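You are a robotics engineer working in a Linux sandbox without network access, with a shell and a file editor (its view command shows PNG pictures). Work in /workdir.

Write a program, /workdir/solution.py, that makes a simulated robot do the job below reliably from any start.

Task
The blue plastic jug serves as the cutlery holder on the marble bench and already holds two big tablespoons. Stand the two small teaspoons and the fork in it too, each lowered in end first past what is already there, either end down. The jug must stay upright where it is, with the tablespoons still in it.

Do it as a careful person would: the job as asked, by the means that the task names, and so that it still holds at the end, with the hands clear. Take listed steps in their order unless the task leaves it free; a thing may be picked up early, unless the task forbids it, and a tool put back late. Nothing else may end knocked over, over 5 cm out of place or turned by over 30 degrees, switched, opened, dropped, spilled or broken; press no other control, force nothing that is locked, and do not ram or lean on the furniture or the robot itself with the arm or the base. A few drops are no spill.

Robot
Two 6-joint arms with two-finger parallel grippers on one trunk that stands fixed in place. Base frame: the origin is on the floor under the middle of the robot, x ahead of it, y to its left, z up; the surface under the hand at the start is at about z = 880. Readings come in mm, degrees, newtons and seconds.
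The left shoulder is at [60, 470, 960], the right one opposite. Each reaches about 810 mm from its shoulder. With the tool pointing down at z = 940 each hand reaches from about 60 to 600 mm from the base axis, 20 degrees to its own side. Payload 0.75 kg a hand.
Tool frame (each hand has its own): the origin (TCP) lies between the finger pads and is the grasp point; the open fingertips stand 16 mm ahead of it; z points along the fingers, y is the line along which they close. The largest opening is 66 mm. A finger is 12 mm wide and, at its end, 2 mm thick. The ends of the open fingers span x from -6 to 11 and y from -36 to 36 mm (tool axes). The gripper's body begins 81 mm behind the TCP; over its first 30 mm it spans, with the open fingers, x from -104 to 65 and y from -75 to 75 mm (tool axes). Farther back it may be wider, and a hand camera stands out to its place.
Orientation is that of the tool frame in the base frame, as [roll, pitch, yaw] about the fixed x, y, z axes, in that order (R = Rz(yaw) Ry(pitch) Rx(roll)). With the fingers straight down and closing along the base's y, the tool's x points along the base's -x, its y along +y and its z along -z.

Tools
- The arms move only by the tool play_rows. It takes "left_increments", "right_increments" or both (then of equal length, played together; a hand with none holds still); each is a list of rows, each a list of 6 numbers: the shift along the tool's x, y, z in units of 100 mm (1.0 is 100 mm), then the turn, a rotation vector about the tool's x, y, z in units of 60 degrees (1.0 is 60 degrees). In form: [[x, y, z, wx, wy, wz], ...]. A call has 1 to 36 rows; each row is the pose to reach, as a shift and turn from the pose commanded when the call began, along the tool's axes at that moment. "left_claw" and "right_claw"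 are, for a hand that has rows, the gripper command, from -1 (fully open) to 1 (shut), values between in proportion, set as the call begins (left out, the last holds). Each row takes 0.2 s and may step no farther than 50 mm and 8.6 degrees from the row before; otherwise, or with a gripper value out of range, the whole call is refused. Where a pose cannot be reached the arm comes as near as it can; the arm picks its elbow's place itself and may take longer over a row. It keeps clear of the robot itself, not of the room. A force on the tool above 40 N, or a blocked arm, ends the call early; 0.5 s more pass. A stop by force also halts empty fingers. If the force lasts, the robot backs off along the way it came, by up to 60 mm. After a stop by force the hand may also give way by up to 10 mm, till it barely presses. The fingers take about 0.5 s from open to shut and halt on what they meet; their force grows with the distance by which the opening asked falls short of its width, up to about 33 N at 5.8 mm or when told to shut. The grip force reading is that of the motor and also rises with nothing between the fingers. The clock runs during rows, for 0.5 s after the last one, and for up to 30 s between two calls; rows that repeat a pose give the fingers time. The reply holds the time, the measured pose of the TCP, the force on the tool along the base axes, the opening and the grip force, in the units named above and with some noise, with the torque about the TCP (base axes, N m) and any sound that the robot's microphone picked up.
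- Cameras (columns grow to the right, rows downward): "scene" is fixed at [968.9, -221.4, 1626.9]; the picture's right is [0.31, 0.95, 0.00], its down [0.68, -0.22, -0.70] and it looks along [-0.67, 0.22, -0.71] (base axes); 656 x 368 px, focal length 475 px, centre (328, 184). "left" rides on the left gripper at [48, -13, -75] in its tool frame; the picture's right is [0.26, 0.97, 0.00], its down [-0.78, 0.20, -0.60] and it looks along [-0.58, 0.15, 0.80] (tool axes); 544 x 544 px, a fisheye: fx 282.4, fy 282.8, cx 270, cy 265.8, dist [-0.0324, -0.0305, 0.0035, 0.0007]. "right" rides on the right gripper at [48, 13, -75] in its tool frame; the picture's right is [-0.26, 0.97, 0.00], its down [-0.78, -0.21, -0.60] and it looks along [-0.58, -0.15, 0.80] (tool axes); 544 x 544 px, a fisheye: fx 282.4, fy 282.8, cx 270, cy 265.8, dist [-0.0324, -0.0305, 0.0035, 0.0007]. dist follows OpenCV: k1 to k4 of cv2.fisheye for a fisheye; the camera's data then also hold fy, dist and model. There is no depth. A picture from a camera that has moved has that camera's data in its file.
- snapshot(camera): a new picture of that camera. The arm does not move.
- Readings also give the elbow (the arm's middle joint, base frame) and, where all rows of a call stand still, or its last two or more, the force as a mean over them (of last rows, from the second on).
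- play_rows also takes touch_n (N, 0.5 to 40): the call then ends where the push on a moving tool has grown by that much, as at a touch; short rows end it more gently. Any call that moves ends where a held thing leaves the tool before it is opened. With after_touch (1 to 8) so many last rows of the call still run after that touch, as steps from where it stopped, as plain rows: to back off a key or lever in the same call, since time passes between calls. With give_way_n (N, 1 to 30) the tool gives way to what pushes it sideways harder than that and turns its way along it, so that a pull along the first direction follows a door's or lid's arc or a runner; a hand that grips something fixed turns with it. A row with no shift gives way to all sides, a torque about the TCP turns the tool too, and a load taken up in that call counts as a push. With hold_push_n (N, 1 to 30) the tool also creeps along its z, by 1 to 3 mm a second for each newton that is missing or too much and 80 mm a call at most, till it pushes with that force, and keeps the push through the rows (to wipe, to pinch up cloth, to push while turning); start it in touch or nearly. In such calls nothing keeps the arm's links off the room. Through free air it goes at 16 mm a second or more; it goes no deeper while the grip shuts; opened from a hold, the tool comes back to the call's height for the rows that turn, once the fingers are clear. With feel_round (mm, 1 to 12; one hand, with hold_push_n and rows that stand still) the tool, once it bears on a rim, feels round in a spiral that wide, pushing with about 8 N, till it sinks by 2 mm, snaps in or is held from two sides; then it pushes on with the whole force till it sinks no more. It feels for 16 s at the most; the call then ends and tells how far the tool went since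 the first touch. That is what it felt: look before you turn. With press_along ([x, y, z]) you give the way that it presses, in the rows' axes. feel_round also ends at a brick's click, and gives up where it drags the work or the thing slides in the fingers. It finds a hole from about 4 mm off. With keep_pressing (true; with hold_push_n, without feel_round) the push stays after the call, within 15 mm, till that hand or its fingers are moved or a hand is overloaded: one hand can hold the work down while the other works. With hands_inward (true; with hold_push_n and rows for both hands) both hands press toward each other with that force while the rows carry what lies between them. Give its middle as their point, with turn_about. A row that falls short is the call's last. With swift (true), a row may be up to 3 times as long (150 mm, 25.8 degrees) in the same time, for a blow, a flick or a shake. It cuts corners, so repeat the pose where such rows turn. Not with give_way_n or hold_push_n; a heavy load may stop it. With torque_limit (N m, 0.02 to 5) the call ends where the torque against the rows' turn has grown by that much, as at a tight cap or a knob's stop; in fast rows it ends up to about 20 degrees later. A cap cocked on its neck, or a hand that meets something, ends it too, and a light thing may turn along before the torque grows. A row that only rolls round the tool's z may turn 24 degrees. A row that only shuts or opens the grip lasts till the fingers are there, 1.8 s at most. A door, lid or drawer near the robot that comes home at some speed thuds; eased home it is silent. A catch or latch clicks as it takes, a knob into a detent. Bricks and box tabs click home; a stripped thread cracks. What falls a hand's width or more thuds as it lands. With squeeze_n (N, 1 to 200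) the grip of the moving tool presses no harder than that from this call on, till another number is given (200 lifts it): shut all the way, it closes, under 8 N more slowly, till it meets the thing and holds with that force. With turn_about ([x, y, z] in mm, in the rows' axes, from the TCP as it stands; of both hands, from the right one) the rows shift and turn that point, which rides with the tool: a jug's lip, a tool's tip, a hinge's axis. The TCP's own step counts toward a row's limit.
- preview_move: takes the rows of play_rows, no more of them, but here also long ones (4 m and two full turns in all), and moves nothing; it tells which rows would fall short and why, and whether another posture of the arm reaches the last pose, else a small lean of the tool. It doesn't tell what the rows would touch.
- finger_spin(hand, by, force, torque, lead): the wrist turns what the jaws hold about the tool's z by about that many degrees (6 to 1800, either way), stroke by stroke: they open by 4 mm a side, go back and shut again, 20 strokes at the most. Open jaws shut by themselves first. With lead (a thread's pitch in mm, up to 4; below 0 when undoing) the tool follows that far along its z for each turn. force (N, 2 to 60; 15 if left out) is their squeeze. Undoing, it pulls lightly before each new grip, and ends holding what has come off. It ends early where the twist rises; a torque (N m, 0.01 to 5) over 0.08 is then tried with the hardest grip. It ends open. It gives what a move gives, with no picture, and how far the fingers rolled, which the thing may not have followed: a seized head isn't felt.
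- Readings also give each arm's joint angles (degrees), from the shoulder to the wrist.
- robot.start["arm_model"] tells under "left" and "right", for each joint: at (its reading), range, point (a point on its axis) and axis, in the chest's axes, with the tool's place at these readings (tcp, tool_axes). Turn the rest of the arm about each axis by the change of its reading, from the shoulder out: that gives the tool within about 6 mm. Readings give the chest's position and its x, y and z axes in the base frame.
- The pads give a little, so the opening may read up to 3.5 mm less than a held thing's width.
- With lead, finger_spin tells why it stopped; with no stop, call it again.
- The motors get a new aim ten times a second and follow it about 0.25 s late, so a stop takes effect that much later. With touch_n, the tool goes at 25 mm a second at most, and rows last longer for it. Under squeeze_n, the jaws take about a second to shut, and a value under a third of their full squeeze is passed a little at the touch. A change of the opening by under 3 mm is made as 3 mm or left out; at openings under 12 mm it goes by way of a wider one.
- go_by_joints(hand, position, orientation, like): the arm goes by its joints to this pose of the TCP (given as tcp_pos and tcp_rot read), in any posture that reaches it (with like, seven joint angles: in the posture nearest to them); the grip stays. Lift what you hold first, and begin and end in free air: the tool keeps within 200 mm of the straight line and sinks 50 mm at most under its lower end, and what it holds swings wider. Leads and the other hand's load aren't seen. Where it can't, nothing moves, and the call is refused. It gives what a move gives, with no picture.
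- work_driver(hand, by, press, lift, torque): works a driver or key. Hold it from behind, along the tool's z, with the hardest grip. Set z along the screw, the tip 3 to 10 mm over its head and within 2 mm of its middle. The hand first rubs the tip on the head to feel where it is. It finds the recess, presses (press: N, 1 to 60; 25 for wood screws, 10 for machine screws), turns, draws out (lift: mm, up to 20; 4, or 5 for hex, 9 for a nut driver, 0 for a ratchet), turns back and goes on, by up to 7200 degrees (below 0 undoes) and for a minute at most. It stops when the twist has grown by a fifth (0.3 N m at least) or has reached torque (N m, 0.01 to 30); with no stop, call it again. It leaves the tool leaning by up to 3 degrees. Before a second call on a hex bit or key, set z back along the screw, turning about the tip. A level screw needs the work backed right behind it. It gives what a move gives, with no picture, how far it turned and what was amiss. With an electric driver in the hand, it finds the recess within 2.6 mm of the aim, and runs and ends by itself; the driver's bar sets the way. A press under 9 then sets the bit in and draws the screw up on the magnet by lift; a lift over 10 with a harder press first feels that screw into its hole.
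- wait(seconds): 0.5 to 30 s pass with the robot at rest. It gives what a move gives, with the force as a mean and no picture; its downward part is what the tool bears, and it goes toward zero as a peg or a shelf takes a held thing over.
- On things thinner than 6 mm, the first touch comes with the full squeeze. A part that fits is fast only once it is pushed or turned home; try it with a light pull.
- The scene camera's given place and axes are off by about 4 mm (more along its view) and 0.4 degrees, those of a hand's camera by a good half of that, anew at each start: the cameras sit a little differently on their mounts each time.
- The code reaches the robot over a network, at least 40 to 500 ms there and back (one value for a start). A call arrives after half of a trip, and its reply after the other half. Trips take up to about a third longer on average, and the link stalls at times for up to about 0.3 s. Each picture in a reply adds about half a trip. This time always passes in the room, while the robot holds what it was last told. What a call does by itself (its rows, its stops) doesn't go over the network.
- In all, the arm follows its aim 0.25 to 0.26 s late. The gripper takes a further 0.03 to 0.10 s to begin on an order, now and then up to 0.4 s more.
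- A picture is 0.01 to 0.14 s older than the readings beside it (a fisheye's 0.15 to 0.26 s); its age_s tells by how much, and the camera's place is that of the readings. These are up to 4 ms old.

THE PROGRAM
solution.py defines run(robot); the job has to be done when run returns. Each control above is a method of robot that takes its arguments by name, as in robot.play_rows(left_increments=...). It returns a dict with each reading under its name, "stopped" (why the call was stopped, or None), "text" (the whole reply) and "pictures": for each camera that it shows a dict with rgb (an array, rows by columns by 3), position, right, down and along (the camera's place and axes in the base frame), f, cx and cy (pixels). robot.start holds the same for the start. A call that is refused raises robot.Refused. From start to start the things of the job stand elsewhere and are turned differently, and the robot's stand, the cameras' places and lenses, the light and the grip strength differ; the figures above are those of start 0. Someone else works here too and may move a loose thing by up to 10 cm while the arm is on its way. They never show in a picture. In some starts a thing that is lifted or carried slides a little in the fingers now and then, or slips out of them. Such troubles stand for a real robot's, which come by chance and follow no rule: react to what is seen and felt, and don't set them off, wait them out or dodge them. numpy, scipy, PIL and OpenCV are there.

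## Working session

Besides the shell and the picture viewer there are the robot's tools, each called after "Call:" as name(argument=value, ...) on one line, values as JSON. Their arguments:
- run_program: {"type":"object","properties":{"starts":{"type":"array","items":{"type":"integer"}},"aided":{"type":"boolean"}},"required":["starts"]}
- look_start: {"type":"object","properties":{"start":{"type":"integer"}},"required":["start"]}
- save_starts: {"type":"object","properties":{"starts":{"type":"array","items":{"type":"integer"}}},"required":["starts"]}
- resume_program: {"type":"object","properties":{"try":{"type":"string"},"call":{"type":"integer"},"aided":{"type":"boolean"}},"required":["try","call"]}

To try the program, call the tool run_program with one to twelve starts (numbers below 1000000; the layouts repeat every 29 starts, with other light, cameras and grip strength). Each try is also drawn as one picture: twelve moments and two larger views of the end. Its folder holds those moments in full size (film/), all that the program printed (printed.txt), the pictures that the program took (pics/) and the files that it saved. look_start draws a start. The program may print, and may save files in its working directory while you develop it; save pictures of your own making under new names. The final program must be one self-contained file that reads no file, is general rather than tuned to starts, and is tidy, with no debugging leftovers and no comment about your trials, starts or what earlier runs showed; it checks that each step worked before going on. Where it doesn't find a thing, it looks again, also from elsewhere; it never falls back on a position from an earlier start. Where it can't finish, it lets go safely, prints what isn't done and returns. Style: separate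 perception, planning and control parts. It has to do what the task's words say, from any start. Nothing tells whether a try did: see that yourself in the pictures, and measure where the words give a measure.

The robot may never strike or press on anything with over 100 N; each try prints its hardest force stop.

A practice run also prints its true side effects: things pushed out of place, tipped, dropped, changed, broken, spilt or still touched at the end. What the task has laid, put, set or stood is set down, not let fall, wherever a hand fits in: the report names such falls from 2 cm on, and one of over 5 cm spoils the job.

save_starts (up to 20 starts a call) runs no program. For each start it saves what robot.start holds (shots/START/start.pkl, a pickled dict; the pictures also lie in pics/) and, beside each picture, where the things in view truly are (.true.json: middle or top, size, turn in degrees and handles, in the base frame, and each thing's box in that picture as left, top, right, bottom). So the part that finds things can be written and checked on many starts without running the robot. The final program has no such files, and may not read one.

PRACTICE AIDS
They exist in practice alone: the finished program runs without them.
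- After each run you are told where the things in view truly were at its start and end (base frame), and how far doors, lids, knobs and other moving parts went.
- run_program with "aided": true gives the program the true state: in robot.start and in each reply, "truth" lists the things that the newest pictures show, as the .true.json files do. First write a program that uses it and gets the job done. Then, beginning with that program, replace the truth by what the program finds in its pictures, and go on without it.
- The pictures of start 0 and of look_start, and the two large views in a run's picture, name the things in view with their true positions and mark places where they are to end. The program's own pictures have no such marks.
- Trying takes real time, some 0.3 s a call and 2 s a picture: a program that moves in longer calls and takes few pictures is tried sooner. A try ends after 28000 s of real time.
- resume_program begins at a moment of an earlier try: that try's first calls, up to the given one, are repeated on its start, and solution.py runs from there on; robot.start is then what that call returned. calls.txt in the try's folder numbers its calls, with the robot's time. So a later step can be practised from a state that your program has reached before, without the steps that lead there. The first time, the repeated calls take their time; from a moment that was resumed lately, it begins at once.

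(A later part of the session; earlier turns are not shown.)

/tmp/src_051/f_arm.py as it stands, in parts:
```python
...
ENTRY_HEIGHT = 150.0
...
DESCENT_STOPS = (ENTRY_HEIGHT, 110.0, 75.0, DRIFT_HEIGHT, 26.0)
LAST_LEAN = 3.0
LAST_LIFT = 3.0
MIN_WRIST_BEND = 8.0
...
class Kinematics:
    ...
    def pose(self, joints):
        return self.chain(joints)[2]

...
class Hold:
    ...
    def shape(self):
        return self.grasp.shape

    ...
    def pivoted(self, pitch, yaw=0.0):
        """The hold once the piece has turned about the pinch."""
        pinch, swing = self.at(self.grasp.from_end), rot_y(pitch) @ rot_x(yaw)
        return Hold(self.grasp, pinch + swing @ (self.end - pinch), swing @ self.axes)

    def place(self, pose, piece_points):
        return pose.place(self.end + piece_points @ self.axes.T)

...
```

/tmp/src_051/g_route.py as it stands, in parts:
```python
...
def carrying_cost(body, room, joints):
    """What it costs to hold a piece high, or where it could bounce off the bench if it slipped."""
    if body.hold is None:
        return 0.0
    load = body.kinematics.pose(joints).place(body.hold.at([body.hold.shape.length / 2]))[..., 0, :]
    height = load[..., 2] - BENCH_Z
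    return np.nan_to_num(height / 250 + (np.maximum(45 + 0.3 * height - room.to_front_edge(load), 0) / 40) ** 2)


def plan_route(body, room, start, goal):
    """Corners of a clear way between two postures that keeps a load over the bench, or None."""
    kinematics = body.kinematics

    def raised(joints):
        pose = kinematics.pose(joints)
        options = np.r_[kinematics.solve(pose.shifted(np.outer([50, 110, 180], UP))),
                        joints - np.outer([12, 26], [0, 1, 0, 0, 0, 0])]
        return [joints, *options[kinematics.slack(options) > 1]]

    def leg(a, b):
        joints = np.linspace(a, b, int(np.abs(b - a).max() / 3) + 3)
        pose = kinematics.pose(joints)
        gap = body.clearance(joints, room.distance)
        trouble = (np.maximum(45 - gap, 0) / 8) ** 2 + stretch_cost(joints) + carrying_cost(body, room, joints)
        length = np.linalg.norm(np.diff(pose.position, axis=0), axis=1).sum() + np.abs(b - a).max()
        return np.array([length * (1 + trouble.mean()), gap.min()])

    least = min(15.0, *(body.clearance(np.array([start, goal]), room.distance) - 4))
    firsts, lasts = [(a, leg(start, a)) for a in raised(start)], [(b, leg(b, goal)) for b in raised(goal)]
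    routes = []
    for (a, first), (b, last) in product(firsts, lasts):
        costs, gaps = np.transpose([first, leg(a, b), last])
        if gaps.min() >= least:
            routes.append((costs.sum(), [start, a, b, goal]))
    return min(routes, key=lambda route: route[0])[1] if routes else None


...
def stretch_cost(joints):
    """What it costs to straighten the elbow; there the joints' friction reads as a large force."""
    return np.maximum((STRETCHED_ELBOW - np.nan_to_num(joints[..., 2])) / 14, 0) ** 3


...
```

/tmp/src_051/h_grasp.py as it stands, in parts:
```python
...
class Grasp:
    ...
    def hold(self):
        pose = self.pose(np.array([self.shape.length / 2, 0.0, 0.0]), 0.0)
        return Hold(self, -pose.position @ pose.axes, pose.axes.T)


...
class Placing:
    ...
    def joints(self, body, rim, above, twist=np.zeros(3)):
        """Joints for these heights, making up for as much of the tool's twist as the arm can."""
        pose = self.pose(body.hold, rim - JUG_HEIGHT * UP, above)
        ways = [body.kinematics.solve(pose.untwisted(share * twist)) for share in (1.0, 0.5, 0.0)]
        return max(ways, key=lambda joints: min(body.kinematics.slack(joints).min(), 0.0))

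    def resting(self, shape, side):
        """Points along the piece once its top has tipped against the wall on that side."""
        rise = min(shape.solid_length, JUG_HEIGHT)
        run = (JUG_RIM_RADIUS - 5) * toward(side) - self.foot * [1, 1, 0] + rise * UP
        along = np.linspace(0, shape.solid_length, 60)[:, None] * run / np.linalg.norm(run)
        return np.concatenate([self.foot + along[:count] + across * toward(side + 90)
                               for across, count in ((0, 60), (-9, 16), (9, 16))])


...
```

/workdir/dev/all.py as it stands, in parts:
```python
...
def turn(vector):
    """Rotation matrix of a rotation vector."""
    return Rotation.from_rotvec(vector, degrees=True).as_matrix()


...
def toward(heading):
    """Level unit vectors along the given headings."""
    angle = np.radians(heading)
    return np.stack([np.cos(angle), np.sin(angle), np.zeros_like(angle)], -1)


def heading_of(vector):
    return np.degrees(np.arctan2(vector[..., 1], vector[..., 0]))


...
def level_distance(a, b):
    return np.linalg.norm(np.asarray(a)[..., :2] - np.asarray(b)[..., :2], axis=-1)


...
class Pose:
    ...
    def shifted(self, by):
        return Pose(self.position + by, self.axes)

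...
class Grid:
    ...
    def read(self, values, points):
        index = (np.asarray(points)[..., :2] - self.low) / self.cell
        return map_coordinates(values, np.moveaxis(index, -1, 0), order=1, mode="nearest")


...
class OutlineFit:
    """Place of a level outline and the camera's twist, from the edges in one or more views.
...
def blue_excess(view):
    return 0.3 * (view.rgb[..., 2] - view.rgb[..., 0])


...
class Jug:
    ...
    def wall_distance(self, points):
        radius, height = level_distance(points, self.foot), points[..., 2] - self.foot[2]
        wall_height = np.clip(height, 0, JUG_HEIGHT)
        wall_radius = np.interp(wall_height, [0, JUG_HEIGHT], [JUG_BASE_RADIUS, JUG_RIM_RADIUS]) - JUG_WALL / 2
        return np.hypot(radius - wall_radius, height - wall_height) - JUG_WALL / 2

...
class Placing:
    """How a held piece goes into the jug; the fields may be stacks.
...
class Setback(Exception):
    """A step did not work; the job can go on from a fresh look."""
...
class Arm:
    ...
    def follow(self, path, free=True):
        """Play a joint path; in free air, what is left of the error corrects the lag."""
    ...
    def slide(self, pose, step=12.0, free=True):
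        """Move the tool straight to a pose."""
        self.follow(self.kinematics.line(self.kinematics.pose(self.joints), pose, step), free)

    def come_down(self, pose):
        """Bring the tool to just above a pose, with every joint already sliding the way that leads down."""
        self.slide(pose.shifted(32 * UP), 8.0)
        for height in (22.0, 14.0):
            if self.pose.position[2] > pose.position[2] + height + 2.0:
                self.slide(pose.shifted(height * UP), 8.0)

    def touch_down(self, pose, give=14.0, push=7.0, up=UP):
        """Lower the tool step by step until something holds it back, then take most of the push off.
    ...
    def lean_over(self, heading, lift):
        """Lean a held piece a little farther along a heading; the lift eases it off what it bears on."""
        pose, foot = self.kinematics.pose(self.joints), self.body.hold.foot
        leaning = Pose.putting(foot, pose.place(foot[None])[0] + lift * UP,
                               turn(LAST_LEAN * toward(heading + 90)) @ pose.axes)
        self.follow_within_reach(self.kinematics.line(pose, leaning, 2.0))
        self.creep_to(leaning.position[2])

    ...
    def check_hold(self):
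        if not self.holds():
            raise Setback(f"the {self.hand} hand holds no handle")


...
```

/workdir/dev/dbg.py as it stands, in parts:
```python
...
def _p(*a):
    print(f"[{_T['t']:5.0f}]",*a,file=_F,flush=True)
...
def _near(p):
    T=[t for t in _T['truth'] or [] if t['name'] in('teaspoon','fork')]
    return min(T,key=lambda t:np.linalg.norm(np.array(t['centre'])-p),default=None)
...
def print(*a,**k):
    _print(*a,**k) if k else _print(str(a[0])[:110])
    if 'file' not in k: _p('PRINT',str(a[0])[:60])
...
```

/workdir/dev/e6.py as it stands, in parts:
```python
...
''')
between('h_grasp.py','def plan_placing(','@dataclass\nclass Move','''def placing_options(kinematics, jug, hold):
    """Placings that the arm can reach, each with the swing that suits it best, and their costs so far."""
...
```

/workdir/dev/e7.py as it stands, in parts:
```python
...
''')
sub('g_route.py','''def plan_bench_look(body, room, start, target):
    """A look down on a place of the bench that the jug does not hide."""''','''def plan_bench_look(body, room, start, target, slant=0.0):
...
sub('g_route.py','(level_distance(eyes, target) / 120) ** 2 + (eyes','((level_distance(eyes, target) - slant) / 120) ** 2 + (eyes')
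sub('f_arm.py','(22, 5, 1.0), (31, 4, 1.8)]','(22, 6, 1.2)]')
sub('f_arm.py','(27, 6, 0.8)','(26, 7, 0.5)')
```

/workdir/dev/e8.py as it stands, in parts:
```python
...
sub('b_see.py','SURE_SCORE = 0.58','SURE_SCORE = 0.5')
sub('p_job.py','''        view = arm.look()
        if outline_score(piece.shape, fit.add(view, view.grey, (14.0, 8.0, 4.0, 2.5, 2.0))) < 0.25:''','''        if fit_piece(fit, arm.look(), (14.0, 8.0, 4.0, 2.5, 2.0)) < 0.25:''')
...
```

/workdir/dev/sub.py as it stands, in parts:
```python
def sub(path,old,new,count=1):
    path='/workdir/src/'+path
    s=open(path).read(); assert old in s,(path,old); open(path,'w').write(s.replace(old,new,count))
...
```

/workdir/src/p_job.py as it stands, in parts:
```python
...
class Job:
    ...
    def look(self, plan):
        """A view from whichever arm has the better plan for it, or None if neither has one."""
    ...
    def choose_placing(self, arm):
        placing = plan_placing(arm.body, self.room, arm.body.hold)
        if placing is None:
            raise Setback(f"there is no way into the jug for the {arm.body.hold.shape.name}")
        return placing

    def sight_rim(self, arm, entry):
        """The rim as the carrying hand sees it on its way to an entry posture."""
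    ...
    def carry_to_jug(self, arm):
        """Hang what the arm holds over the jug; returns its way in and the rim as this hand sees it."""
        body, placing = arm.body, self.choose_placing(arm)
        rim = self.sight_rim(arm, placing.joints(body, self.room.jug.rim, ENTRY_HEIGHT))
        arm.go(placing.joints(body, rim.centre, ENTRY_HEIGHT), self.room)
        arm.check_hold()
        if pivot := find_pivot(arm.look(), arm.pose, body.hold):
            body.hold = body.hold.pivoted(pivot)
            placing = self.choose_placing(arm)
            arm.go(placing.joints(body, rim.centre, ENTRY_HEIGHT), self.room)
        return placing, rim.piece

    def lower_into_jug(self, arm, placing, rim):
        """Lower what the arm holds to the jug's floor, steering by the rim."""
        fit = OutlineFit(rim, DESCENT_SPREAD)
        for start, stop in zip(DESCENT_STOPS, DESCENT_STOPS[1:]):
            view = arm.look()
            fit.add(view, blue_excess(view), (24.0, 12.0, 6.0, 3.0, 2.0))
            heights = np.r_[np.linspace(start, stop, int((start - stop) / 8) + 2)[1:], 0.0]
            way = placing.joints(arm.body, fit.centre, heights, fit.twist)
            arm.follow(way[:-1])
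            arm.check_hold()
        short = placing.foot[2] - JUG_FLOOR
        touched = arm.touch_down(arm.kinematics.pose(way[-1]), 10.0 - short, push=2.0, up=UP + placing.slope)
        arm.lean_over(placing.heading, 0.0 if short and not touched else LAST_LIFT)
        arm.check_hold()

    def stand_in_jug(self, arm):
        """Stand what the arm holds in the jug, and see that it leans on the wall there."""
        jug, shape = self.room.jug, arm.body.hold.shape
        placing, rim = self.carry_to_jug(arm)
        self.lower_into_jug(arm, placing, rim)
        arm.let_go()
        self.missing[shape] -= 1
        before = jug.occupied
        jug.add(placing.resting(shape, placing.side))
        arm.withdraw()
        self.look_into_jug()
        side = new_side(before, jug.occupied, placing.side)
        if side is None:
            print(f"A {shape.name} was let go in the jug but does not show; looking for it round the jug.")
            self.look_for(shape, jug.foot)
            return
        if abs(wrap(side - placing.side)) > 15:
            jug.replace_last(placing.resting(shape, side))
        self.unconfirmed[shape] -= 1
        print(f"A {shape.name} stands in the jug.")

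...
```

View /workdir/dev/m.png

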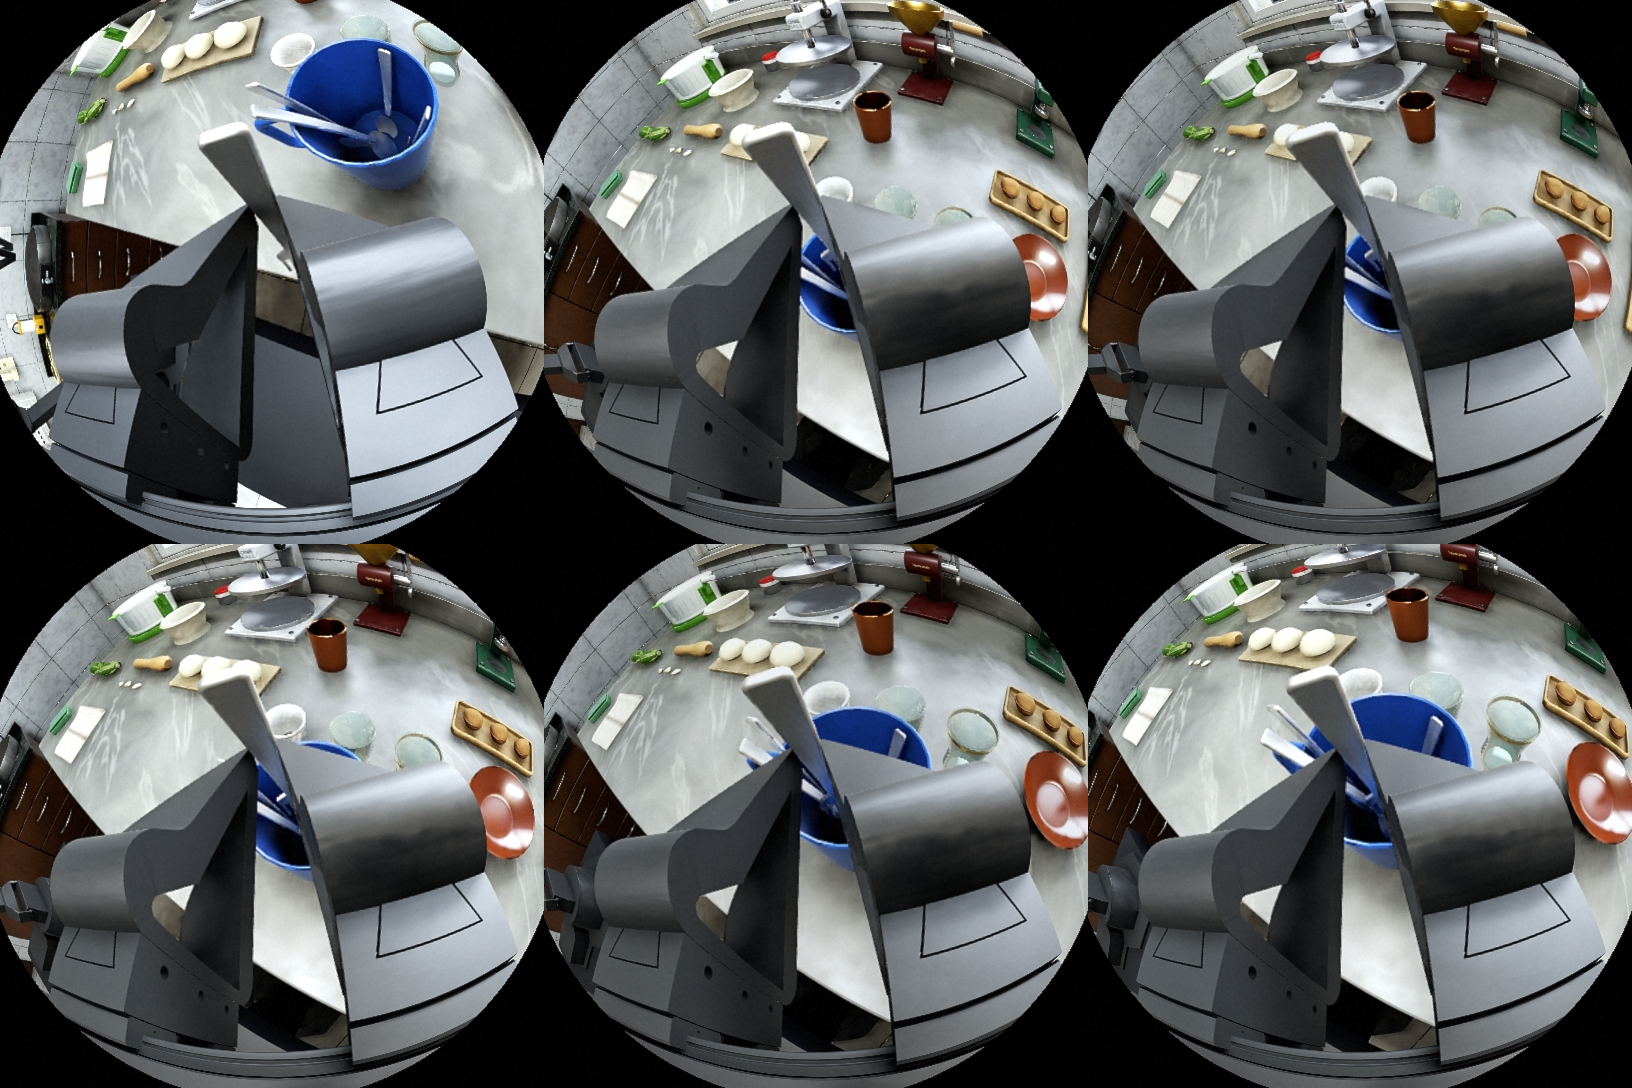

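```bash
cd /workdir; python3 - <<'E'
import sys; sys.path.insert(0,'/workdir/dev')
from sub import sub
sub('f_arm.py','''LAST_LEAN = 3.0
''','''CAUGHT_HEIGHT = 13.0
SAG = 25.0
LAST_LEAN = 3.0
''')
sub('g_route.py','''    """What it costs to hold a piece high, or where it could bounce off the bench if it slipped."""''','''    """What it costs to hold a piece high, or where it could bounce off the bench if it slipped."""''')
sub('g_route.py','''def plan_route(body, room, start, goal):''','''def sag_cost(body, room, joints):
    """What it costs to carry a piece so low over the jug that it would meet the wall if the arm sagged."""
    if body.hold is None:
        return 0.0
    foot = body.kinematics.pose(joints).place(body.hold.foot[None])[..., 0, :]
    return (np.maximum(28 - room.jug.wall_distance(foot - SAG * UP), 0) / 2) ** 2


def plan_route(body, room, start, goal):''')
sub('g_route.py','''        trouble = (np.maximum(45 - gap, 0) / 8) ** 2 + stretch_cost(joints) + carrying_cost(body, room, joints)
''','''        trouble = ((np.maximum(45 - gap, 0) / 8) ** 2 + stretch_cost(joints)
                   + carrying_cost(body, room, joints) + sag_cost(body, room, joints))
''')
sub('g_route.py','''np.outer([50, 110, 180], UP)''','''np.outer([25, 50, 110, 180], UP)''')
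sub('g_route.py','''joints - np.outer([12, 26], [0, 1, 0, 0, 0, 0])''','''joints - np.outer([6, 12, 26], [0, 1, 0, 0, 0, 0])''')
sub('h_grasp.py','''    def resting(self, shape, side):''','''    def dodges(self):
        """Placings with the foot a little outward or aside, for when it comes down on something."""
        return [replace(self, foot=self.foot + 10 * toward(heading), axes=turn(-2 * toward(heading + 90)) @ self.axes)
                for heading in heading_of(self.foot) + np.array([0.0, 70.0, -70.0])]

    def resting(self, shape, side):''')
sub('p_job.py','''        rim = self.sight_rim(arm, placing.joints(body, self.room.jug.rim, ENTRY_HEIGHT))
        arm.go(placing.joints(body, rim.centre, ENTRY_HEIGHT), self.room)
        arm.check_hold()
        if pivot := find_pivot(arm.look(), arm.pose, body.hold):
            body.hold = body.hold.pivoted(pivot)
            placing = self.choose_placing(arm)
            arm.go(placing.joints(body, rim.centre, ENTRY_HEIGHT), self.room)
        return placing, rim.piece
''','''        rim = self.sight_rim(arm, placing.joints(body, self.room.jug.rim, ENTRY_HEIGHT))
        mouth = np.r_[rim.centre[:2], max(rim.centre[2], self.room.jug.rim[2])]
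        arm.go(placing.joints(body, mouth, ENTRY_HEIGHT), self.room)
        arm.check_hold()
        if pivot := find_pivot(arm.look(), arm.pose, body.hold):
            body.hold = body.hold.pivoted(pivot)
            placing = self.choose_placing(arm)
            arm.go(placing.joints(body, mouth, ENTRY_HEIGHT), self.room)
        return placing, rim.piece
''')
sub('p_job.py','''        """Lower what the arm holds to the jug's floor, steering by the rim."""
        fit = OutlineFit(rim, DESCENT_SPREAD)
        for start, stop in zip(DESCENT_STOPS, DESCENT_STOPS[1:]):
            view = arm.look()
            fit.add(view, blue_excess(view), (24.0, 12.0, 6.0, 3.0, 2.0))
            heights = np.r_[np.linspace(start, stop, int((start - stop) / 8) + 2)[1:], 0.0]
            way = placing.joints(arm.body, fit.centre, heights, fit.twist)
            arm.follow(way[:-1])
            arm.check_hold()
        short = placing.foot[2] - JUG_FLOOR
        touched = arm.touch_down(arm.kinematics.pose(way[-1]), 10.0 - short, push=2.0, up=UP + placing.slope)
        arm.lean_over(placing.heading, 0.0 if short and not touched else LAST_LIFT)
        arm.check_hold()
''','''        """Lower what the arm holds to just over the jug's floor, steering by the rim; returns the rim's fit."""
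        fit = OutlineFit(rim, DESCENT_SPREAD)
        for start, stop in zip(DESCENT_STOPS, DESCENT_STOPS[1:]):
            view = arm.look()
            support = fit.add(view, blue_excess(view), (24.0, 12.0, 6.0, 3.0, 2.0))
            if np.nansum(support) < 0.05 * np.isfinite(support).sum() - 0.5:
                raise Setback("the jug's rim was lost from view")
            heights = np.r_[np.linspace(start, stop, int((start - stop) / 8) + 2)[1:], 0.0]
            arm.follow(placing.joints(arm.body, fit.centre, heights, fit.twist)[:-1])
            arm.check_hold()
        return fit

    def set_on_floor(self, arm, placing, fit):
        """Feel for the jug's floor.  Tines can catch on a spoon's bowl, so a fork that stops high tries beside it."""
        short, caught = placing.foot[2] - JUG_FLOOR, 0.0
        for trial in [placing, *placing.dodges()]:
            floor = arm.kinematics.pose(trial.joints(arm.body, fit.centre, [DESCENT_STOPS[-1], 0.0], fit.twist)[-1])
            if caught:
                arm.slide(arm.pose.shifted(24 * UP), 8.0, free=False)
                arm.come_down(floor.shifted((caught - 5) * UP))
            touched = arm.touch_down(floor, 10.0 - short, push=2.0, up=UP + placing.slope)
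            caught = arm.pose.position[2] - floor.position[2]
            if arm.body.hold.shape is TEASPOON or caught < CAUGHT_HEIGHT:
                break
        arm.lean_over(placing.heading, 0.0 if short and not touched else LAST_LIFT)
        arm.check_hold()
''')
sub('p_job.py','''        self.lower_into_jug(arm, placing, rim)
''','''        self.set_on_floor(arm, placing, self.lower_into_jug(arm, placing, rim))
''')
s=open('dev/dbg.py').read()
s+='''
_pr=plan_route
def plan_route(body,room,start,goal):
    r=_pr(body,room,start,goal)
    if r is not None and body.hold is not None and traceback.extract_stack()[-3].name=='carry_to_jug':
        q=np.concatenate([np.linspace(a,b,15) for a,b in zip(r,r[1:])]); f=body.kinematics.pose(q).place(body.hold.foot[None])[:,0]
        rr=level_distance(f,room.jug.foot); near=abs(rr-56)<16
        _p('   route',' '.join(f'(r{rr[i]:.0f} z{f[i,2]-1010:.0f} e{q[i,2]:.0f})' for i in (0,15,30,44)),'over rim',f[near,2].min().round()-1010 if near.any() else None)
    return r
_fp=find_pivot
def find_pivot(view,pose,hold):
    f=pose.place(hold.foot[None])[0]; t=_near(f+[0,0,hold.shape.length/2]) if _T['truth'] else None
    _p(f'   entry foot read {f[2]-1010:.0f} true',t and t['foot_top_z'][0]-1010)
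    return _fp(view,pose,hold)
'''
open('dev/dbg.py','w').write(s)
E
dev/build.sh dev/dbg.py
```

```text
1989 solution.py
```

Call:
run_program(starts=[209,205], aided=true)

```text
start 209: the program ran to its end; ended at 731 s after 449 calls; force stops 1, the hardest at 47 N; side effects: none; picture: runs/057_start209/film.png
truly, at the start (base frame, mm): teaspoon middle [337.0, 367.0, 883.0], turned -37.0 degrees; teaspoon middle [482.0, 356.0, 883.0], turned -26.0 degrees; fork middle [332.0, -235.0, 884.0], turned -7.0 degrees; measuring jug middle [425.0, 86.0, 945.0], turned 1.0 degrees; tablespoon middle [427.0, 99.0, 964.0], turned -77.0 degrees; tablespoon middle [441.0, 90.0, 971.0], turned -8.0 degrees; tea glass middle [591.0, 0.0, 924.0], turned 90.0 degrees; arak glass middle [591.0, 80.0, 921.0], turned 90.0 degrees; clay dish middle [611.0, -138.0, 899.0], turned 90.0 degrees; coffee cup middle [591.0, 180.0, 906.0], turned 90.0 degrees
truly, at the end (base frame, mm): teaspoon middle [409.0, 51.0, 945.0], turned 15.0 degrees; jug top [400.0, 86.0, 884.0], turned 1.0 degrees; teaspoon middle [370.0, 65.0, 945.0], turned -40.0 degrees; fork middle [358.0, 87.0, 976.0], turned 108.0 degrees; pomegranate half middle [623.0, -515.0, 916.0], turned 90.0 degrees; lemon half middle [623.0, -420.0, 911.0], turned 90.0 degrees; dough cloth middle [419.0, 792.0, 883.0], its own corners [[328.0, 871.0, 881.0], [328.0, 864.0, 883.0], [333.0, 864.0, 884.0], [339.0, 868.0, 886.0]], 27% lying open; orange half middle [623.0, -325.0, 915.0], turned 90.0 degrees
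truly, parts that move: left bowl cupboard door turns from 0 (shut) to 100 (open) degrees: 0 at the start, 0 to 0 on the way, 0 at the end; citrus press ram slides from 0 (shut) to 75 (open) mm: -0 at the start, -0 to -0 on the way, -0 at the end; dough press ram slides from 0 (shut) to 86 (open) mm: -0 at the start, -0 to -0 on the way, -0 at the end; top table linen drawer slides from 0 (shut) to 580 (open) mm: 0 at the start, 0 to 0 on the way, 0 at the end
A teaspoon stands in the jug.
Setback: the teaspoon was lost from view.
Setback: the teaspoon was lost from view.
Setback: the left arm stopped: stopped in row 1 (left hand): the force on the tool passed its limit at 47 N (t
A teaspoon stands in the jug.
A fork stands in the jug.
All three are in the jug.

start 205: the program ran to its end; ended at 445 s after 283 calls; force stops 0; side effects: none; picture: runs/057_start205/film.png
truly, at the start (base frame, mm): teaspoon middle [336.0, 291.0, 883.0], turned -121.0 degrees; teaspoon middle [520.0, 314.0, 883.0], turned -155.0 degrees; fork middle [352.0, -281.0, 884.0], turned 141.0 degrees; tablespoon middle [445.0, 95.0, 964.0], turned 22.0 degrees; measuring jug middle [458.0, 94.0, 945.0], turned 100.0 degrees; tablespoon middle [452.0, 110.0, 971.0], turned 91.0 degrees; tea glass middle [577.0, 0.0, 924.0], turned 90.0 degrees; arak glass middle [577.0, 80.0, 921.0], turned 90.0 degrees; clay dish middle [597.0, -138.0, 899.0], turned 90.0 degrees; coffee cup middle [577.0, 180.0, 906.0], turned 90.0 degrees
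truly, at the end (base frame, mm): teaspoon middle [453.0, 29.0, 945.0], turned -10.0 degrees; jug top [462.0, 66.0, 884.0], turned 100.0 degrees; teaspoon middle [493.0, 55.0, 945.0], turned 75.0 degrees; fork middle [423.0, 46.0, 978.0], turned 130.0 degrees; pomegranate half middle [623.0, -515.0, 916.0], turned 90.0 degrees; lemon half middle [623.0, -420.0, 911.0], turned 90.0 degrees; orange half middle [623.0, -325.0, 915.0], turned 90.0 degrees; dough cloth middle [419.0, 792.0, 883.0], its own corners [[328.0, 871.0, 881.0], [328.0, 864.0, 883.0], [333.0, 864.0, 884.0], [339.0, 868.0, 886.0]], 27% lying open
truly, parts that move: left bowl cupboard door turns from 0 (shut) to 100 (open) degrees: 0 at the start, 0 to 0 on the way, 0 at the end; dough press ram slides from 0 (shut) to 86 (open) mm: -0 at the start, -0 to -0 on the way, -0 at the end
A teaspoon stands in the jug.
A teaspoon stands in the jug.
A fork stands in the jug.
All three are in the jug.
```

```bash
cd /workdir; for s in 209 205; do echo == $s; grep -E "route|entry foot|PRINT|STOP|plan_move|placed|find_pivot|in jug (tea|fork)|lean_over" runs/057_start$s/trace.txt | cut -c1-210; done; python3 dev/t_caught.py 057
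```

```text
== 209
[   23] plan_move left c8.6 from49 lean0 spin0 roll0 t(470,340,45)0.00 
[   76] plan_move left c5.4 from19 lean48.0 spin0.0 roll0.0  
[  112]    route (r120 z-19 e69) (r128 z68 e69) (r17 z49 e59) (r17 z24 e66) over rim 58.0
[  116]    entry foot read 24 true 20.0
[  116] find_pivot #12 2 
[  116]    route (r23 z24 e66) (r23 z24 e66) (r17 z24 e65) (r17 z24 e65) over rim None
[  142]    lean_over 3.0 foot moved [ 1.5 -1.8  2.9] tcp [-2.8 -5.1  2.6] turn 2.7860853340353433
[  144] placed [-16.1 -13.5   4. ] side 220.0 swing [-12.  -10.6   0. ] fs220 c4.1 drift0
[  151]    in jug teaspoon r37 side218 z945 [883.0, 1007.0] tilt78
[  151] PRINT A teaspoon stands in the jug.
[  155] plan_move left c5.5 from19 lean48.0 spin0.0 roll0.0  
[  164] PRINT Setback: the teaspoon was lost from view.
[  180]    in jug teaspoon r37 side218 z945 [883.0, 1007.0] tilt78
[  184] plan_move left c7.2 from19 lean48.0 spin0.0 roll0.0  
[  194] PRINT Setback: the teaspoon was lost from view.
[  210]    in jug teaspoon r37 side218 z945 [883.0, 1007.0] tilt78
[  213] plan_move left c7.3 from49 lean0 spin0 roll0 t(380,400,75)0.00 
[  238]   call 160 play_rows STOP stopped in row 1 (left hand): the force on the tool passed its limit at 47 N (the readings []
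[  239] PRINT Setback: the left arm stopped: stopped in row 1 (left hand):
[  252]    in jug teaspoon r37 side218 z945 [883.0, 1007.0] tilt78
[  443] plan_move left c8.6 from49 lean-15 spin180 roll0 t(410,340,60)0.00 
[  496] plan_move left c11.0 from49 lean0 spin180 roll0 t(440,340,30)0.00 
[  546] plan_move left c12.7 from19 lean48.0 spin0.0 roll0.0  
[  588]    route (r113 z-10 e51) (r118 z34 e51) (r10 z80 e57) (r21 z24 e57) over rim 45.0
[  592]    entry foot read 22 true 17.0
[  592] find_pivot #82 2 
[  592]    route (r24 z22 e58) (r24 z22 e58) (r21 z24 e54) (r21 z24 e54) over rim None
[  623]    lean_over 3.0 foot moved [ 1.5 -0.3  4.9] tcp [ 3.8 -5.8  5. ] turn 3.0975805507265934
[  624] placed [  7.2 -19.7   4. ] side 290.0 swing [0. 0. 0.] fs290 c4.5 drift8
[  632]    in jug teaspoon r36 side284 z945 [884.0, 1007.0] tilt78
[  632]    in jug teaspoon r37 side215 z945 [883.0, 1007.0] tilt79
[  632] PRINT A teaspoon stands in the jug.
[  640] plan_move right c3.4 from42 lean37.0 spin0.0 roll0.0  
[  676]    route (r94 z122 e56) (r94 z147 e48) (r27 z49 e72) (r27 z24 e77) over rim 53.0
[  682]    entry foot read 5 true 5.0
[  682] find_pivot #97 0 
[  707]    lean_over 3.0 foot moved [0.9 2.  1.2] tcp [-6.3  0.2 -0.8] turn 2.9086170041576445
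[  709] placed [-24.4   8.9   4. ] side 183.25299758035405 swing [13.6 -8.4  0. ] fs160 c3.4 drift0B
[  726]    in jug teaspoon r36 side284 z945 [884.0, 1007.0] tilt78
[  726]    in jug teaspoon r37 side215 z945 [883.0, 1007.0] tilt79
[  726]    in jug fork r42 side179 z976 [884.0, 1069.0] tilt108
[  726] PRINT A fork stands in the jug.
[  731] PRINT All three are in the jug.
== 205
[   26] plan_move left c10.4 from49 lean0 spin0 roll0 t(380,280,-90)0.00 
[   88] plan_move left c7.1 from19 lean48.0 spin0.0 roll0.0  
[  131]    route (r133 z4 e70) (r140 z49 e70) (r25 z144 e55) (r18 z26 e55) over rim 99.0
[  135]    entry foot read 28 true 22.0
[  135] find_pivot #12 0 
[  162]    lean_over 3.0 foot moved [ 1.6 -2.9  5.6] tcp [-0.3 -7.8  5.3] turn 2.698611453149391
[  165] placed [ -3.6 -20.7   4. ] side 260.0 swing [-11.3 -11.3   0. ] fs260 c7.1 drift0
[  172]    in jug teaspoon r38 side258 z946 [884.0, 1007.0] tilt80
[  172] PRINT A teaspoon stands in the jug.
[  176] plan_move left c4.6 from19 lean48.0 spin0.0 roll0.0  
[  223]    route (r113 z11 e72) (r113 z61 e58) (r15 z49 e61) (r15 z24 e68) over rim 51.0
[  226]    entry foot read 18 true 11.0
[  226] find_pivot #27 2 
[  226]    route (r17 z19 e68) (r17 z19 e68) (r15 z24 e65) (r15 z24 e65) over rim None
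[  254]    lean_over 3.0 foot moved [-3.1  0.5  2.2] tcp [ 2.  -2.   1.8] turn 2.9054234411928297
[  256] placed [19.7 -7.2  4. ] side 340.0 swing [-11.3 -11.3   0. ] fs340 c3.7 drift0
[  263]    in jug teaspoon r38 side258 z946 [884.0, 1007.0] tilt80
[  263]    in jug teaspoon r33 side342 z944 [884.0, 1005.0] tilt74
[  263] PRINT A teaspoon stands in the jug.
[  276] plan_move right c7.0 from73 lean0 spin180 roll0 f(380,-320,-90)0.00 
[  331] plan_move right c3.7 from42 lean37.0 spin0.0 roll0.0  
[  383]    route (r151 z-44 e57) (r152 z20 e57) (r33 z91 e59) (r22 z24 e59) over rim 60.0
[  387]    entry foot read 18 true 30.0
[  387] find_pivot #46 0 
[  418]    lean_over 3.0 foot moved [-0.1  0.9  0.5] tcp [-5.2 -4.1 -1. ] turn 2.7878171499529807
[  420] placed [-24.4  -8.9   4. ] side 211.18066151763836 swing [0. 0. 0.] fs200 c3.7 drift0B
[  440]    in jug teaspoon r38 side256 z945 [883.0, 1008.0] tilt80
[  440]    in jug teaspoon r33 side340 z945 [884.0, 1005.0] tilt74
[  440]    in jug fork r44 side207 z978 [884.0, 1072.0] tilt104
[  440] PRINT A fork stands in the jug.
[  445] PRINT All three are in the jug.
t 4 [-1.2   -1.095 -0.675  0.65   2.175  3.075  3.3  ]
f 2 [-9.    -8.345 -5.725 -2.45   0.825  3.445  4.1  ]
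   -9.0 0 0.5 057_start205 ['978'] 
   4.1 0 1.2 057_start209 ['976'] 
```

```bash
cd /workdir; awk '/^\[  15[0-9]\]/,/^\[  446\]/' runs/057_start209/trace.txt | grep -v "in jug\|set_sectors" | cut -c1-200 | head -90; python3 - <<'E'
import pickle,numpy as np
np.set_printoptions(suppress=True,precision=2,linewidth=200)
R=pickle.load(open('/workdir/runs/057_start209/steps.pkl','rb'))
for r in R:
    if 660<r['t']<692: print(round(r['t']),r['who'][-3:],'aim-q',r['aim']-r['q'],'q',r['q'].round(),'pa-p',r['pa']-r['p'],'\n     lag',r['lag'].ravel())
E
```

```text
[  151] fit_rim #20 (array([ 403.1,   82.8, 1009.2]), array([ 0.7,  0.7, -0.8]), array([-0. , -0.1,  0. ])) 
[  151] new_side 222.0 
[  151] PRINT A teaspoon stands in the jug.
[  155] find_pieces #21 t(341,368,60)0.61 f(311,226,-87)0.17 t(380,523,60)0.16 f(300,371,-84)0.16 (2.2s)
[  155] plan_move left c5.5 from19 lean48.0 spin0.0 roll0.0  
[  162] track_piece #22 0.48 [336.5 363.5 883.8  56.   -0.1   2.1   0. ] 
[  164] track_piece mid #23 0.27 [333.7 366.4 883.   55.8   1.    3.6   0.1] 
[  164] PRINT Setback: the teaspoon was lost from view.
[  170] find_pieces #24 f(334,-243,84)0.76 t(339,357,54)0.35 t(462,-165,27)0.28 f(302,-325,87)0.27 (4.1s)
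[  180] fit_rim #25 (array([ 400.2,   81.5, 1009.7]), array([-1. ,  6.3, -0.3]), array([-0.1, -0.1,  0. ])) 
[  184] find_pieces #26 t(339,371,60)0.60 t(490,379,-129)0.19 f(299,374,-84)0.17 f(533,440,57)0.16 (2.2s)
[  184] plan_move left c7.2 from19 lean48.0 spin0.0 roll0.0  
[  192] track_piece #27 0.50 [336.4 363.8 884.4  55.9   0.3   2.1   0. ] 
[  194] track_piece mid #28 0.27 [333.5 366.3 884.3  55.5   1.5   3.8  -0.3] 
[  194] PRINT Setback: the teaspoon was lost from view.
[  200] find_pieces #29 f(334,-243,84)0.76 t(336,352,54)0.35 f(302,-325,87)0.28 t(532,-234,48)0.26 (4.4s)
[  210] fit_rim #30 (array([ 400.6,   81.3, 1009.5]), array([-0.7,  6.1, -0.5]), array([-0. , -0.1,  0. ])) 
[  213] find_pieces #31 t(339,372,60)0.63 t(489,380,-129)0.20 f(300,348,93)0.17 f(361,322,54)0.17 (2.1s)
[  213] plan_move left c7.3 from49 lean0 spin0 roll0 t(380,400,75)0.00 
[  220] track_piece #32 0.61 [337.9 365.  883.2  58.   -1.2   0.3  -0. ] 
[  223] track_piece mid #33 0.63 [336.7 368.5 885.2  58.    0.5   1.   -0.1] 
[  237] touch_down err [-0.5 -0.3 -1.5] from [-0.4 -0.2 12.9]
[  237]   steps 2.9 1.4 1.9 2.6 2.5 1.6 1.4 0.1 -0.0 -0.0 | F 8 8 8 8 8 7 8 11 18 28 14
[  238]   call 160 play_rows STOP stopped in row 1 (left hand): the force on the tool passed its limit at 47 N (the readings []
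[  239] PRINT Setback: the left arm stopped: stopped in row 1 (left hand):
[  243] find_pieces #34 f(334,-243,84)0.75 t(336,358,51)0.41 f(302,-283,87)0.34 t(462,-166,24)0.25 (4.1s)
[  252] fit_rim #35 (array([ 400.5,   81. , 1009.7]), array([-0.5,  5.6, -0.3]), array([-0. , -0.2,  0. ])) 
[  256] find_pieces #36 f(334,-243,84)0.76 t(336,358,51)0.41 f(302,-282,87)0.33 t(526,-109,-150)0.24 (4.3s)
[  263] find_pieces #37 t(473,579,57)0.27 t(402,656,-156)0.23 f(479,668,39)0.18 t(396,524,-120)0.17 (2.3s)
[  268] find_pieces #38 t(335,369,57)0.50 t(530,384,-135)0.26 t(490,376,-129)0.18 t(428,540,-129)0.16 (2.4s)
[  272] find_pieces #39 t(322,368,54)0.47 t(479,89,-39)0.15 f(287,305,96)0.15 t(509,57,144)0.12 (2.3s)
[  278] find_pieces #40 t(455,-156,-138)0.33 t(325,188,-129)0.20 f(284,195,-81)0.17 t(516,-116,21)0.16 (2.4s)
[  283] find_pieces #41 f(340,-240,87)0.82 t(455,-143,39)0.21 f(508,-240,-129)0.18 t(501,-119,21)0.17 (2.5s)
[  294] find_pieces #42 f(321,-229,81)0.87 t(317,-188,-99)0.29 t(578,-418,-93)0.28 t(581,-343,-90)0.25 (2.5s)
[  298] find_pieces #43 t(581,-504,87)0.24 t(372,-271,39)0.17 f(282,-474,90)0.15 t(324,-432,66)0.14 (2.4s)
[  303] find_pieces #44 f(580,-325,-90)0.24 f(597,-255,177)0.24 f(577,-469,87)0.08 t(561,-309,-117)0.08 (2.5s)
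[  307] find_pieces #45 f(575,-360,-90)0.18 f(492,-117,-159)0.14 t(604,-269,177)0.13 f(500,-240,-135)0.13 (2.4s)
[  313] find_pieces #46 t(661,-13,-78)0.20 f(498,-253,-135)0.17 t(613,60,-171)0.16 t(621,-50,159)0.15 (2.3s)
[  317] find_pieces #47 t(615,201,150)0.19 t(593,28,-93)0.17 t(529,164,66)0.17 t(637,182,78)0.16 (2.3s)
[  327] find_pieces #48 t(714,310,105)0.28 t(705,392,-90)0.23 t(684,296,3)0.22 t(613,12,-60)0.14 (2.4s)
[  332] find_pieces #49 t(338,353,60)0.47 t(380,500,57)0.22 t(697,292,3)0.22 f(634,289,-87)0.20 (2.3s)
[  337] find_pieces #50 t(425,696,-165)0.31 f(425,611,33)0.28 f(722,529,6)0.27 t(477,568,54)0.24 (2.3s)
[  342] find_pieces #51 t(347,366,-123)0.41 f(372,641,27)0.34 t(452,644,36)0.31 t(470,577,57)0.29 (2.4s)
[  346] find_pieces #52 t(334,368,57)0.59 t(302,243,-87)0.19 t(380,496,42)0.19 t(361,300,60)0.12 (2.5s)
[  352] find_pieces #53 t(321,363,57)0.61 t(295,150,-87)0.13 t(347,296,60)0.13 f(279,368,-81)0.11 (2.4s)
[  357] find_pieces #54 f(307,-36,-81)0.24 t(571,49,69)0.21 t(563,-42,-84)0.19 f(311,-124,90)0.15 (2.7s)
[  364] find_pieces #55 f(342,-242,87)0.57 f(585,-74,-78)0.25 f(326,-240,-99)0.22 t(459,-151,30)0.20 (2.6s)
[  375] find_pieces #56 f(324,-213,84)0.90 t(454,-143,24)0.29 t(286,-135,-90)0.19 t(284,-274,-90)0.17 (2.7s)
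[  380] find_pieces #57 t(323,-250,81)0.48 f(286,-311,90)0.24 t(364,-274,36)0.22 f(305,-344,-102)0.17 (2.5s)
[  384] find_pieces #58 f(606,-256,177)0.24 t(585,-276,84)0.19 t(566,-600,-126)0.16 f(598,-584,-153)0.16 (2.4s)
[  389] find_pieces #59 t(583,-272,84)0.19 f(507,-229,-135)0.15 f(603,-255,174)0.15 t(623,-237,45)0.14 (2.4s)
[  393] find_pieces #60 f(401,-162,-156)0.20 f(403,-178,33)0.19 f(622,-20,-111)0.14 t(500,-125,15)0.13 (2.7s)
[  398] find_pieces #61 f(628,206,159)0.25 t(454,243,48)0.23 t(663,-21,72)0.18 t(649,195,-3)0.18 (2.5s)
[  408] find_pieces #62 t(623,187,-138)0.19 t(687,171,-18)0.16 f(681,166,57)0.16 t(687,137,18)0.15 (2.7s)
[  413] find_pieces #63 t(699,292,0)0.25 t(724,352,90)0.19 t(548,387,-132)0.18 f(719,382,102)0.18 (2.4s)
[  418] find_pieces #64 t(708,668,108)0.35 f(398,520,-123)0.26 t(473,571,54)0.26 t(697,526,6)0.25 (2.5s)
[  425] find_pieces #65 f(322,-234,84)0.62 t(305,-238,-108)0.23 f(306,-449,-180)0.15 f(301,-215,-99)0.15 (2.6s)
[  430] find_pieces #66 f(316,-250,81)0.69 f(301,-247,-105)0.29 f(524,-332,-93)0.20 f(282,-172,87)0.19 (2.4s)
[  438] find_pieces #67 t(335,370,57)0.62 t(372,514,60)0.16 f(297,375,-84)0.15 t(364,305,60)0.14 (2.5s)
[  443] find_pieces #68 t(335,377,57)0.63 f(306,220,-84)0.22 t(367,519,-123)0.19 f(295,342,93)0.13 (2.5s)
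[  443] plan_move left c8.6 from49 lean-15 spin180 roll0 t(410,340,60)0.00 
[  453] track_piece #69 0.73 [338.8 370.1 882.1  56.   -1.8  -0.1  -0. ] 
[  456] track_piece mid #70 0.63 [335.1 373.4 882.7  57.3  -0.3   1.7   1.3] 
[  470] touch_down err [-0.5 -0.9  0.8] from [ 0.7 -0.7 15.1]
[  470]   steps 2.8 2.5 1.9 1.5 2.2 1.6 1.5 0.1 0.1 0.1 | F 7 8 8 7 7 8 9 10 17 21 16
[  472] grip left 0.0 -> 7.6 F32.4 at [325.2 357.3 895.5] [3.7, -3.6, 17.4] q[ 35.  -5. 131. -21.  54. -77.] 
[  474]    held #71 w 7.6 model [332.  369.3 924.8] true-model [ 1.  -0.3  0.2] dyaw-5 dtilt-1 [920.0, 929.0] jug [400.0, 86.0]
[  489] touch_down err [ 1.1  0.3 -0.3] from [ 0.3 -0.1 14.3]
[  489]   steps 2.0 2.1 1.6 2.4 1.4 2.0 1.9 1.0 0.1 0.1 -0.0 | F 6 6 6 7 7 7 6 8 9 14 16 10
[  491] grip left 17.0 -> 16.4 F0.0 at [400.7 326.  895.7] [-2.0, -0.4, 12.3] q[ 31.  10. 111. -18.  60. -80.] 
[  496] find_pieces #72 t(416,340,60)0.81 t(402,506,39)0.22 t(565,466,48)0.22 f(379,317,-129)0.18 (2.4s)
[  496] plan_move left c11.0 from49 lean0 spin180 roll0 t(440,340,30)0.00 
[  503] track_piece #73 0.77 [411.8 339.  882.   60.6  -1.2   0.6  -0. ] 
[  505] track_piece mid #74 0.63 [414.7 340.  882.1  58.4  -0.8  -0.4  -2. ] 
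[  519] touch_down err [ 0.5 -0.1  1.7] from [ 0.1  0.2 14.9]
[  519]   steps 2.6 1.9 3.3 0.5 2.2 1.7 0.8 0.1 0.1 -0.0 | F 7 7 3 6 7 7 7 12 17 19 12
[  521] grip left 0.0 -> 7.8 F33.1 at [405.6 322.7 895.9] [3.1, 0.5, 8.7] q[ 23.  11. 108.  -0.  61. -96.] 
[  523]    held #75 w 7.8 model [410.8 338.4 923.4] true-model [ 0.2 -1.4 -0.4] dyaw-4 dtilt0 [919.0, 927.0] jug [400.0, 86.0]
[  539] touch_down err [ 0.4 -0.5 -0.2] from [-0.1 -0.1 13.6]
[  539]   steps 2.7 2.2 1.5 2.7 2.1 1.1 0.9 0.6 0.1 -0.1 | F 7 7 7 7 6 5 6 6 13 17 6
[  541] grip left 17.0 -> 16.4 F0.1 at [423.3 330.1 895.8] [3.3, -1.1, 10.2] q[  21.   13.  106.    0.   61. -129.] 
[  546] find_pieces #76 t(443,338,30)0.66 f(337,453,-138)0.30 t(382,517,60)0.23 f(302,328,96)0.23 (2.6s)
[  546] plan_move left c12.7 from19 lean48.0 spin0.0 roll0.0  
[  561] track_piece #77 0.45 [434.8 334.3 883.3  28.2   1.2   1.9   0. ] 
[  563] track_piece mid #78 0.36 [434.  336.4 882.8  27.6   2.3   2.6  -0.4] 
[  578] touch_down err [ 0.4 -0.1 -1.7] from [-1.1 -0.5 14.5]
[  578]   steps 1.8 2.0 2.9 2.2 1.3 1.8 3.7 0.2 0.1 0.2 -0.0 | F 7 6 6 6 6 7 7 7 9 13 17 12
[  580] grip left 0.0 -> 10.0 F33.3 at [389.9 311.5 896.2] [-5.1, 1.3, 7.6] q[ 49.   7. 132. -70.  51. 130.] 
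[  582]    held #79 w 10.0 model [433.9 334.8 926. ] true-model [6.1 0.2 1. ] dyaw-2 dtilt-1 [923.0, 932.0] jug [400.0, 86.0]
[  588] fit_rim #80 (array([ 403.8,   86. , 1007.8]), array([ 3. , 10.8, -2.2]), array([-0.1, -0.2,  0. ])) 
661 ['_touch', 'touch_down', 'aim_at'] aim-q [-0.28 -0.45 -0.2   0.15  0.58  0.23] q [  11.   -3.  135.   51.   51. -105.] pa-p [0.71 0.06 3.6 ] 
     lag [-0.54 -1.18 -0.83  0.29  0.42  0.15 -0.08 -0.3  -0.12  0.27  0.75  0.04]
662 ['_touch', 'touch_down', 'aim_at'] aim-q [-0.28 -0.36 -0.25  0.14  0.6   0.17] q [  11.   -3.  135.   52.   51. -106.] pa-p [ 1.13 -0.03  3.51] 
     lag [-0.54 -1.18 -0.83  0.29  0.42  0.15 -0.08 -0.3  -0.12  0.27  0.75  0.04]
663 ['_touch', 'touch_down', 'aim_at'] aim-q [-0.28 -0.25 -0.2   0.33  0.41  0.01] q [  11.   -3.  135.   52.   51. -106.] pa-p [0.66 0.08 2.81] 
     lag [-0.54 -1.18 -0.83  0.29  0.42  0.15 -0.08 -0.3  -0.12  0.27  0.75  0.04]
664 ['_touch', 'touch_down', 'aim_at'] aim-q [-0.18  0.05 -0.15  0.23  0.23  0.15] q [  11.   -3.  135.   52.   50. -107.] pa-p [0.48 0.19 0.91] 
     lag [-0.54 -1.18 -0.83  0.29  0.42  0.15 -0.08 -0.3  -0.12  0.27  0.75  0.04]
665 ['_touch', 'touch_down', 'aim_at'] aim-q [-0.08  0.36 -0.1   0.23  0.15  0.08] q [  11.   -3.  135.   52.   50. -107.] pa-p [ 0.31 -0.1  -1.08] 
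     lag [-0.54 -1.18 -0.83  0.29  0.42  0.15 -0.08 -0.3  -0.12  0.27  0.75  0.04]
666 ['_touch', 'touch_down', 'aim_at'] aim-q [-0.08 -0.09 -0.31 -0.2   0.56  0.56] q [  11.   -3.  135.   52.   50. -107.] pa-p [ 0.37 -0.12  1.81] 
     lag [-0.54 -1.18 -0.83  0.29  0.42  0.15 -0.08 -0.3  -0.12  0.27  0.75  0.04]
670 ['take', 'slide', 'follow'] aim-q [-0.52 -1.53 -1.24 -0.01  1.04 -0.16] q [ 12.  -8. 131.  46.  57. -96.] pa-p [ 4.57 -0.38 14.28] 
     lag [-0.54 -1.18 -0.83  0.29  0.42  0.15 -0.08 -0.3  -0.12  0.27  0.75  0.04]
676 ['sight_rim', 'go', 'follow'] aim-q [ 0.09 -0.66 -1.36  0.17  0.16 -0.11] q [ 64.  20.  56. -20.  60. -32.] pa-p [-1.29 -0.95 15.85] 
     lag [-0.54 -1.18 -0.83  0.29  0.42  0.15 -0.08 -0.3  -0.12  0.27  0.75  0.04]
682 ['carry_to_jug', 'go', 'follow'] aim-q [-0.04 -3.01  0.08 -0.04 -0.23 -0.34] q [ 78.  16.  77. -70.  56. -90.] pa-p [ -1.96 -10.    28.39] 
     lag [-0.54 -1.18 -1.36  0.17  0.16  0.15  0.09 -0.66 -0.12  0.27  0.75 -0.11]
685 ['stand_in_jug', 'lower_into_jug', 'follow'] aim-q [-0.2  -0.6  -1.05 -0.14  0.12 -0.14] q [ 76.  19.  77. -70.  54. -90.] pa-p [ 2.1  -1.77 13.54] 
     lag [-0.54 -2.5  -1.36 -0.04 -0.23  0.15 -0.04 -0.66  0.08  0.27  0.75 -0.34]
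687 ['stand_in_jug', 'lower_into_jug', 'follow'] aim-q [-0.12 -0.9  -0.34 -0.33 -0.09  0.17] q [ 76.  24.  73. -67.  57. -96.] pa-p [ 1.48 -1.53 11.83] 
     lag [-0.2  -2.5  -1.05 -0.04 -0.23 -0.14 -0.04 -0.6   0.08 -0.14  0.75 -0.34]
689 ['stand_in_jug', 'lower_into_jug', 'follow'] aim-q [-0.25 -0.94 -0.53 -0.13 -0.21 -0.24] q [  75.   28.   70.  -62.   56. -100.] pa-p [ 2.46 -1.41 13.62] 
     lag [-0.2  -2.5  -0.34 -0.04 -0.23  0.17 -0.04 -0.9   0.08 -0.33 -0.09 -0.34]
690 ['stand_in_jug', 'lower_into_jug', 'follow'] aim-q [-0.36 -0.87  0.04 -0.26 -0.35 -0.32] q [  75.   29.   68.  -59.   56. -102.] pa-p [ 2.51 -2.1   9.19] 
     lag [-0.25 -2.5  -0.34 -0.13 -0.23  0.17 -0.04 -0.94  0.08 -0.33 -0.09 -0.24]
691 ['_touch', 'touch_down', 'aim_at'] aim-q [-0.26 -0.82  0.03 -0.26 -0.33 -0.26] q [  75.   29.   68.  -59.   56. -102.] pa-p [ 2.41 -1.77  8.99] 
     lag [-0.36 -2.5  -0.34 -0.26 -0.35  0.17 -0.04 -0.87  0.04 -0.33 -0.09 -0.32]
```

```bash
cd /workdir; python3 - <<'E'
import sys; sys.path.insert(0,'/workdir/dev')
from sub import sub
sub('f_arm.py','SAG = 25.0','SAG = 35.0')
E
cat > dev/x_caught.py <<'E'

# fork only, aimed too near the tablespoons' bowls
_ji=Job.__init__
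def _init(s,r): _ji(s,r); s.missing=Counter({FORK:1}); s.unconfirmed=s.missing.copy()
Job.__init__=_init
_pj=Placing.joints
def _joints(s,body,rim,above,twist=np.zeros(3)):
    if not hasattr(_J,'off'):
        j=_J.room.jug; _J.off=0.75*(6*toward(heading_of(toward(SECTORS[j.stems]).mean(0)))-s.foot*[1,1,0]); _p('offset',_J.off)
    return _pj(s,body,rim+_J.off,above,twist)
Placing.joints=_joints
E
dev/build.sh dev/dbg.py dev/x_caught.py
```

```text
2000 solution.py
```

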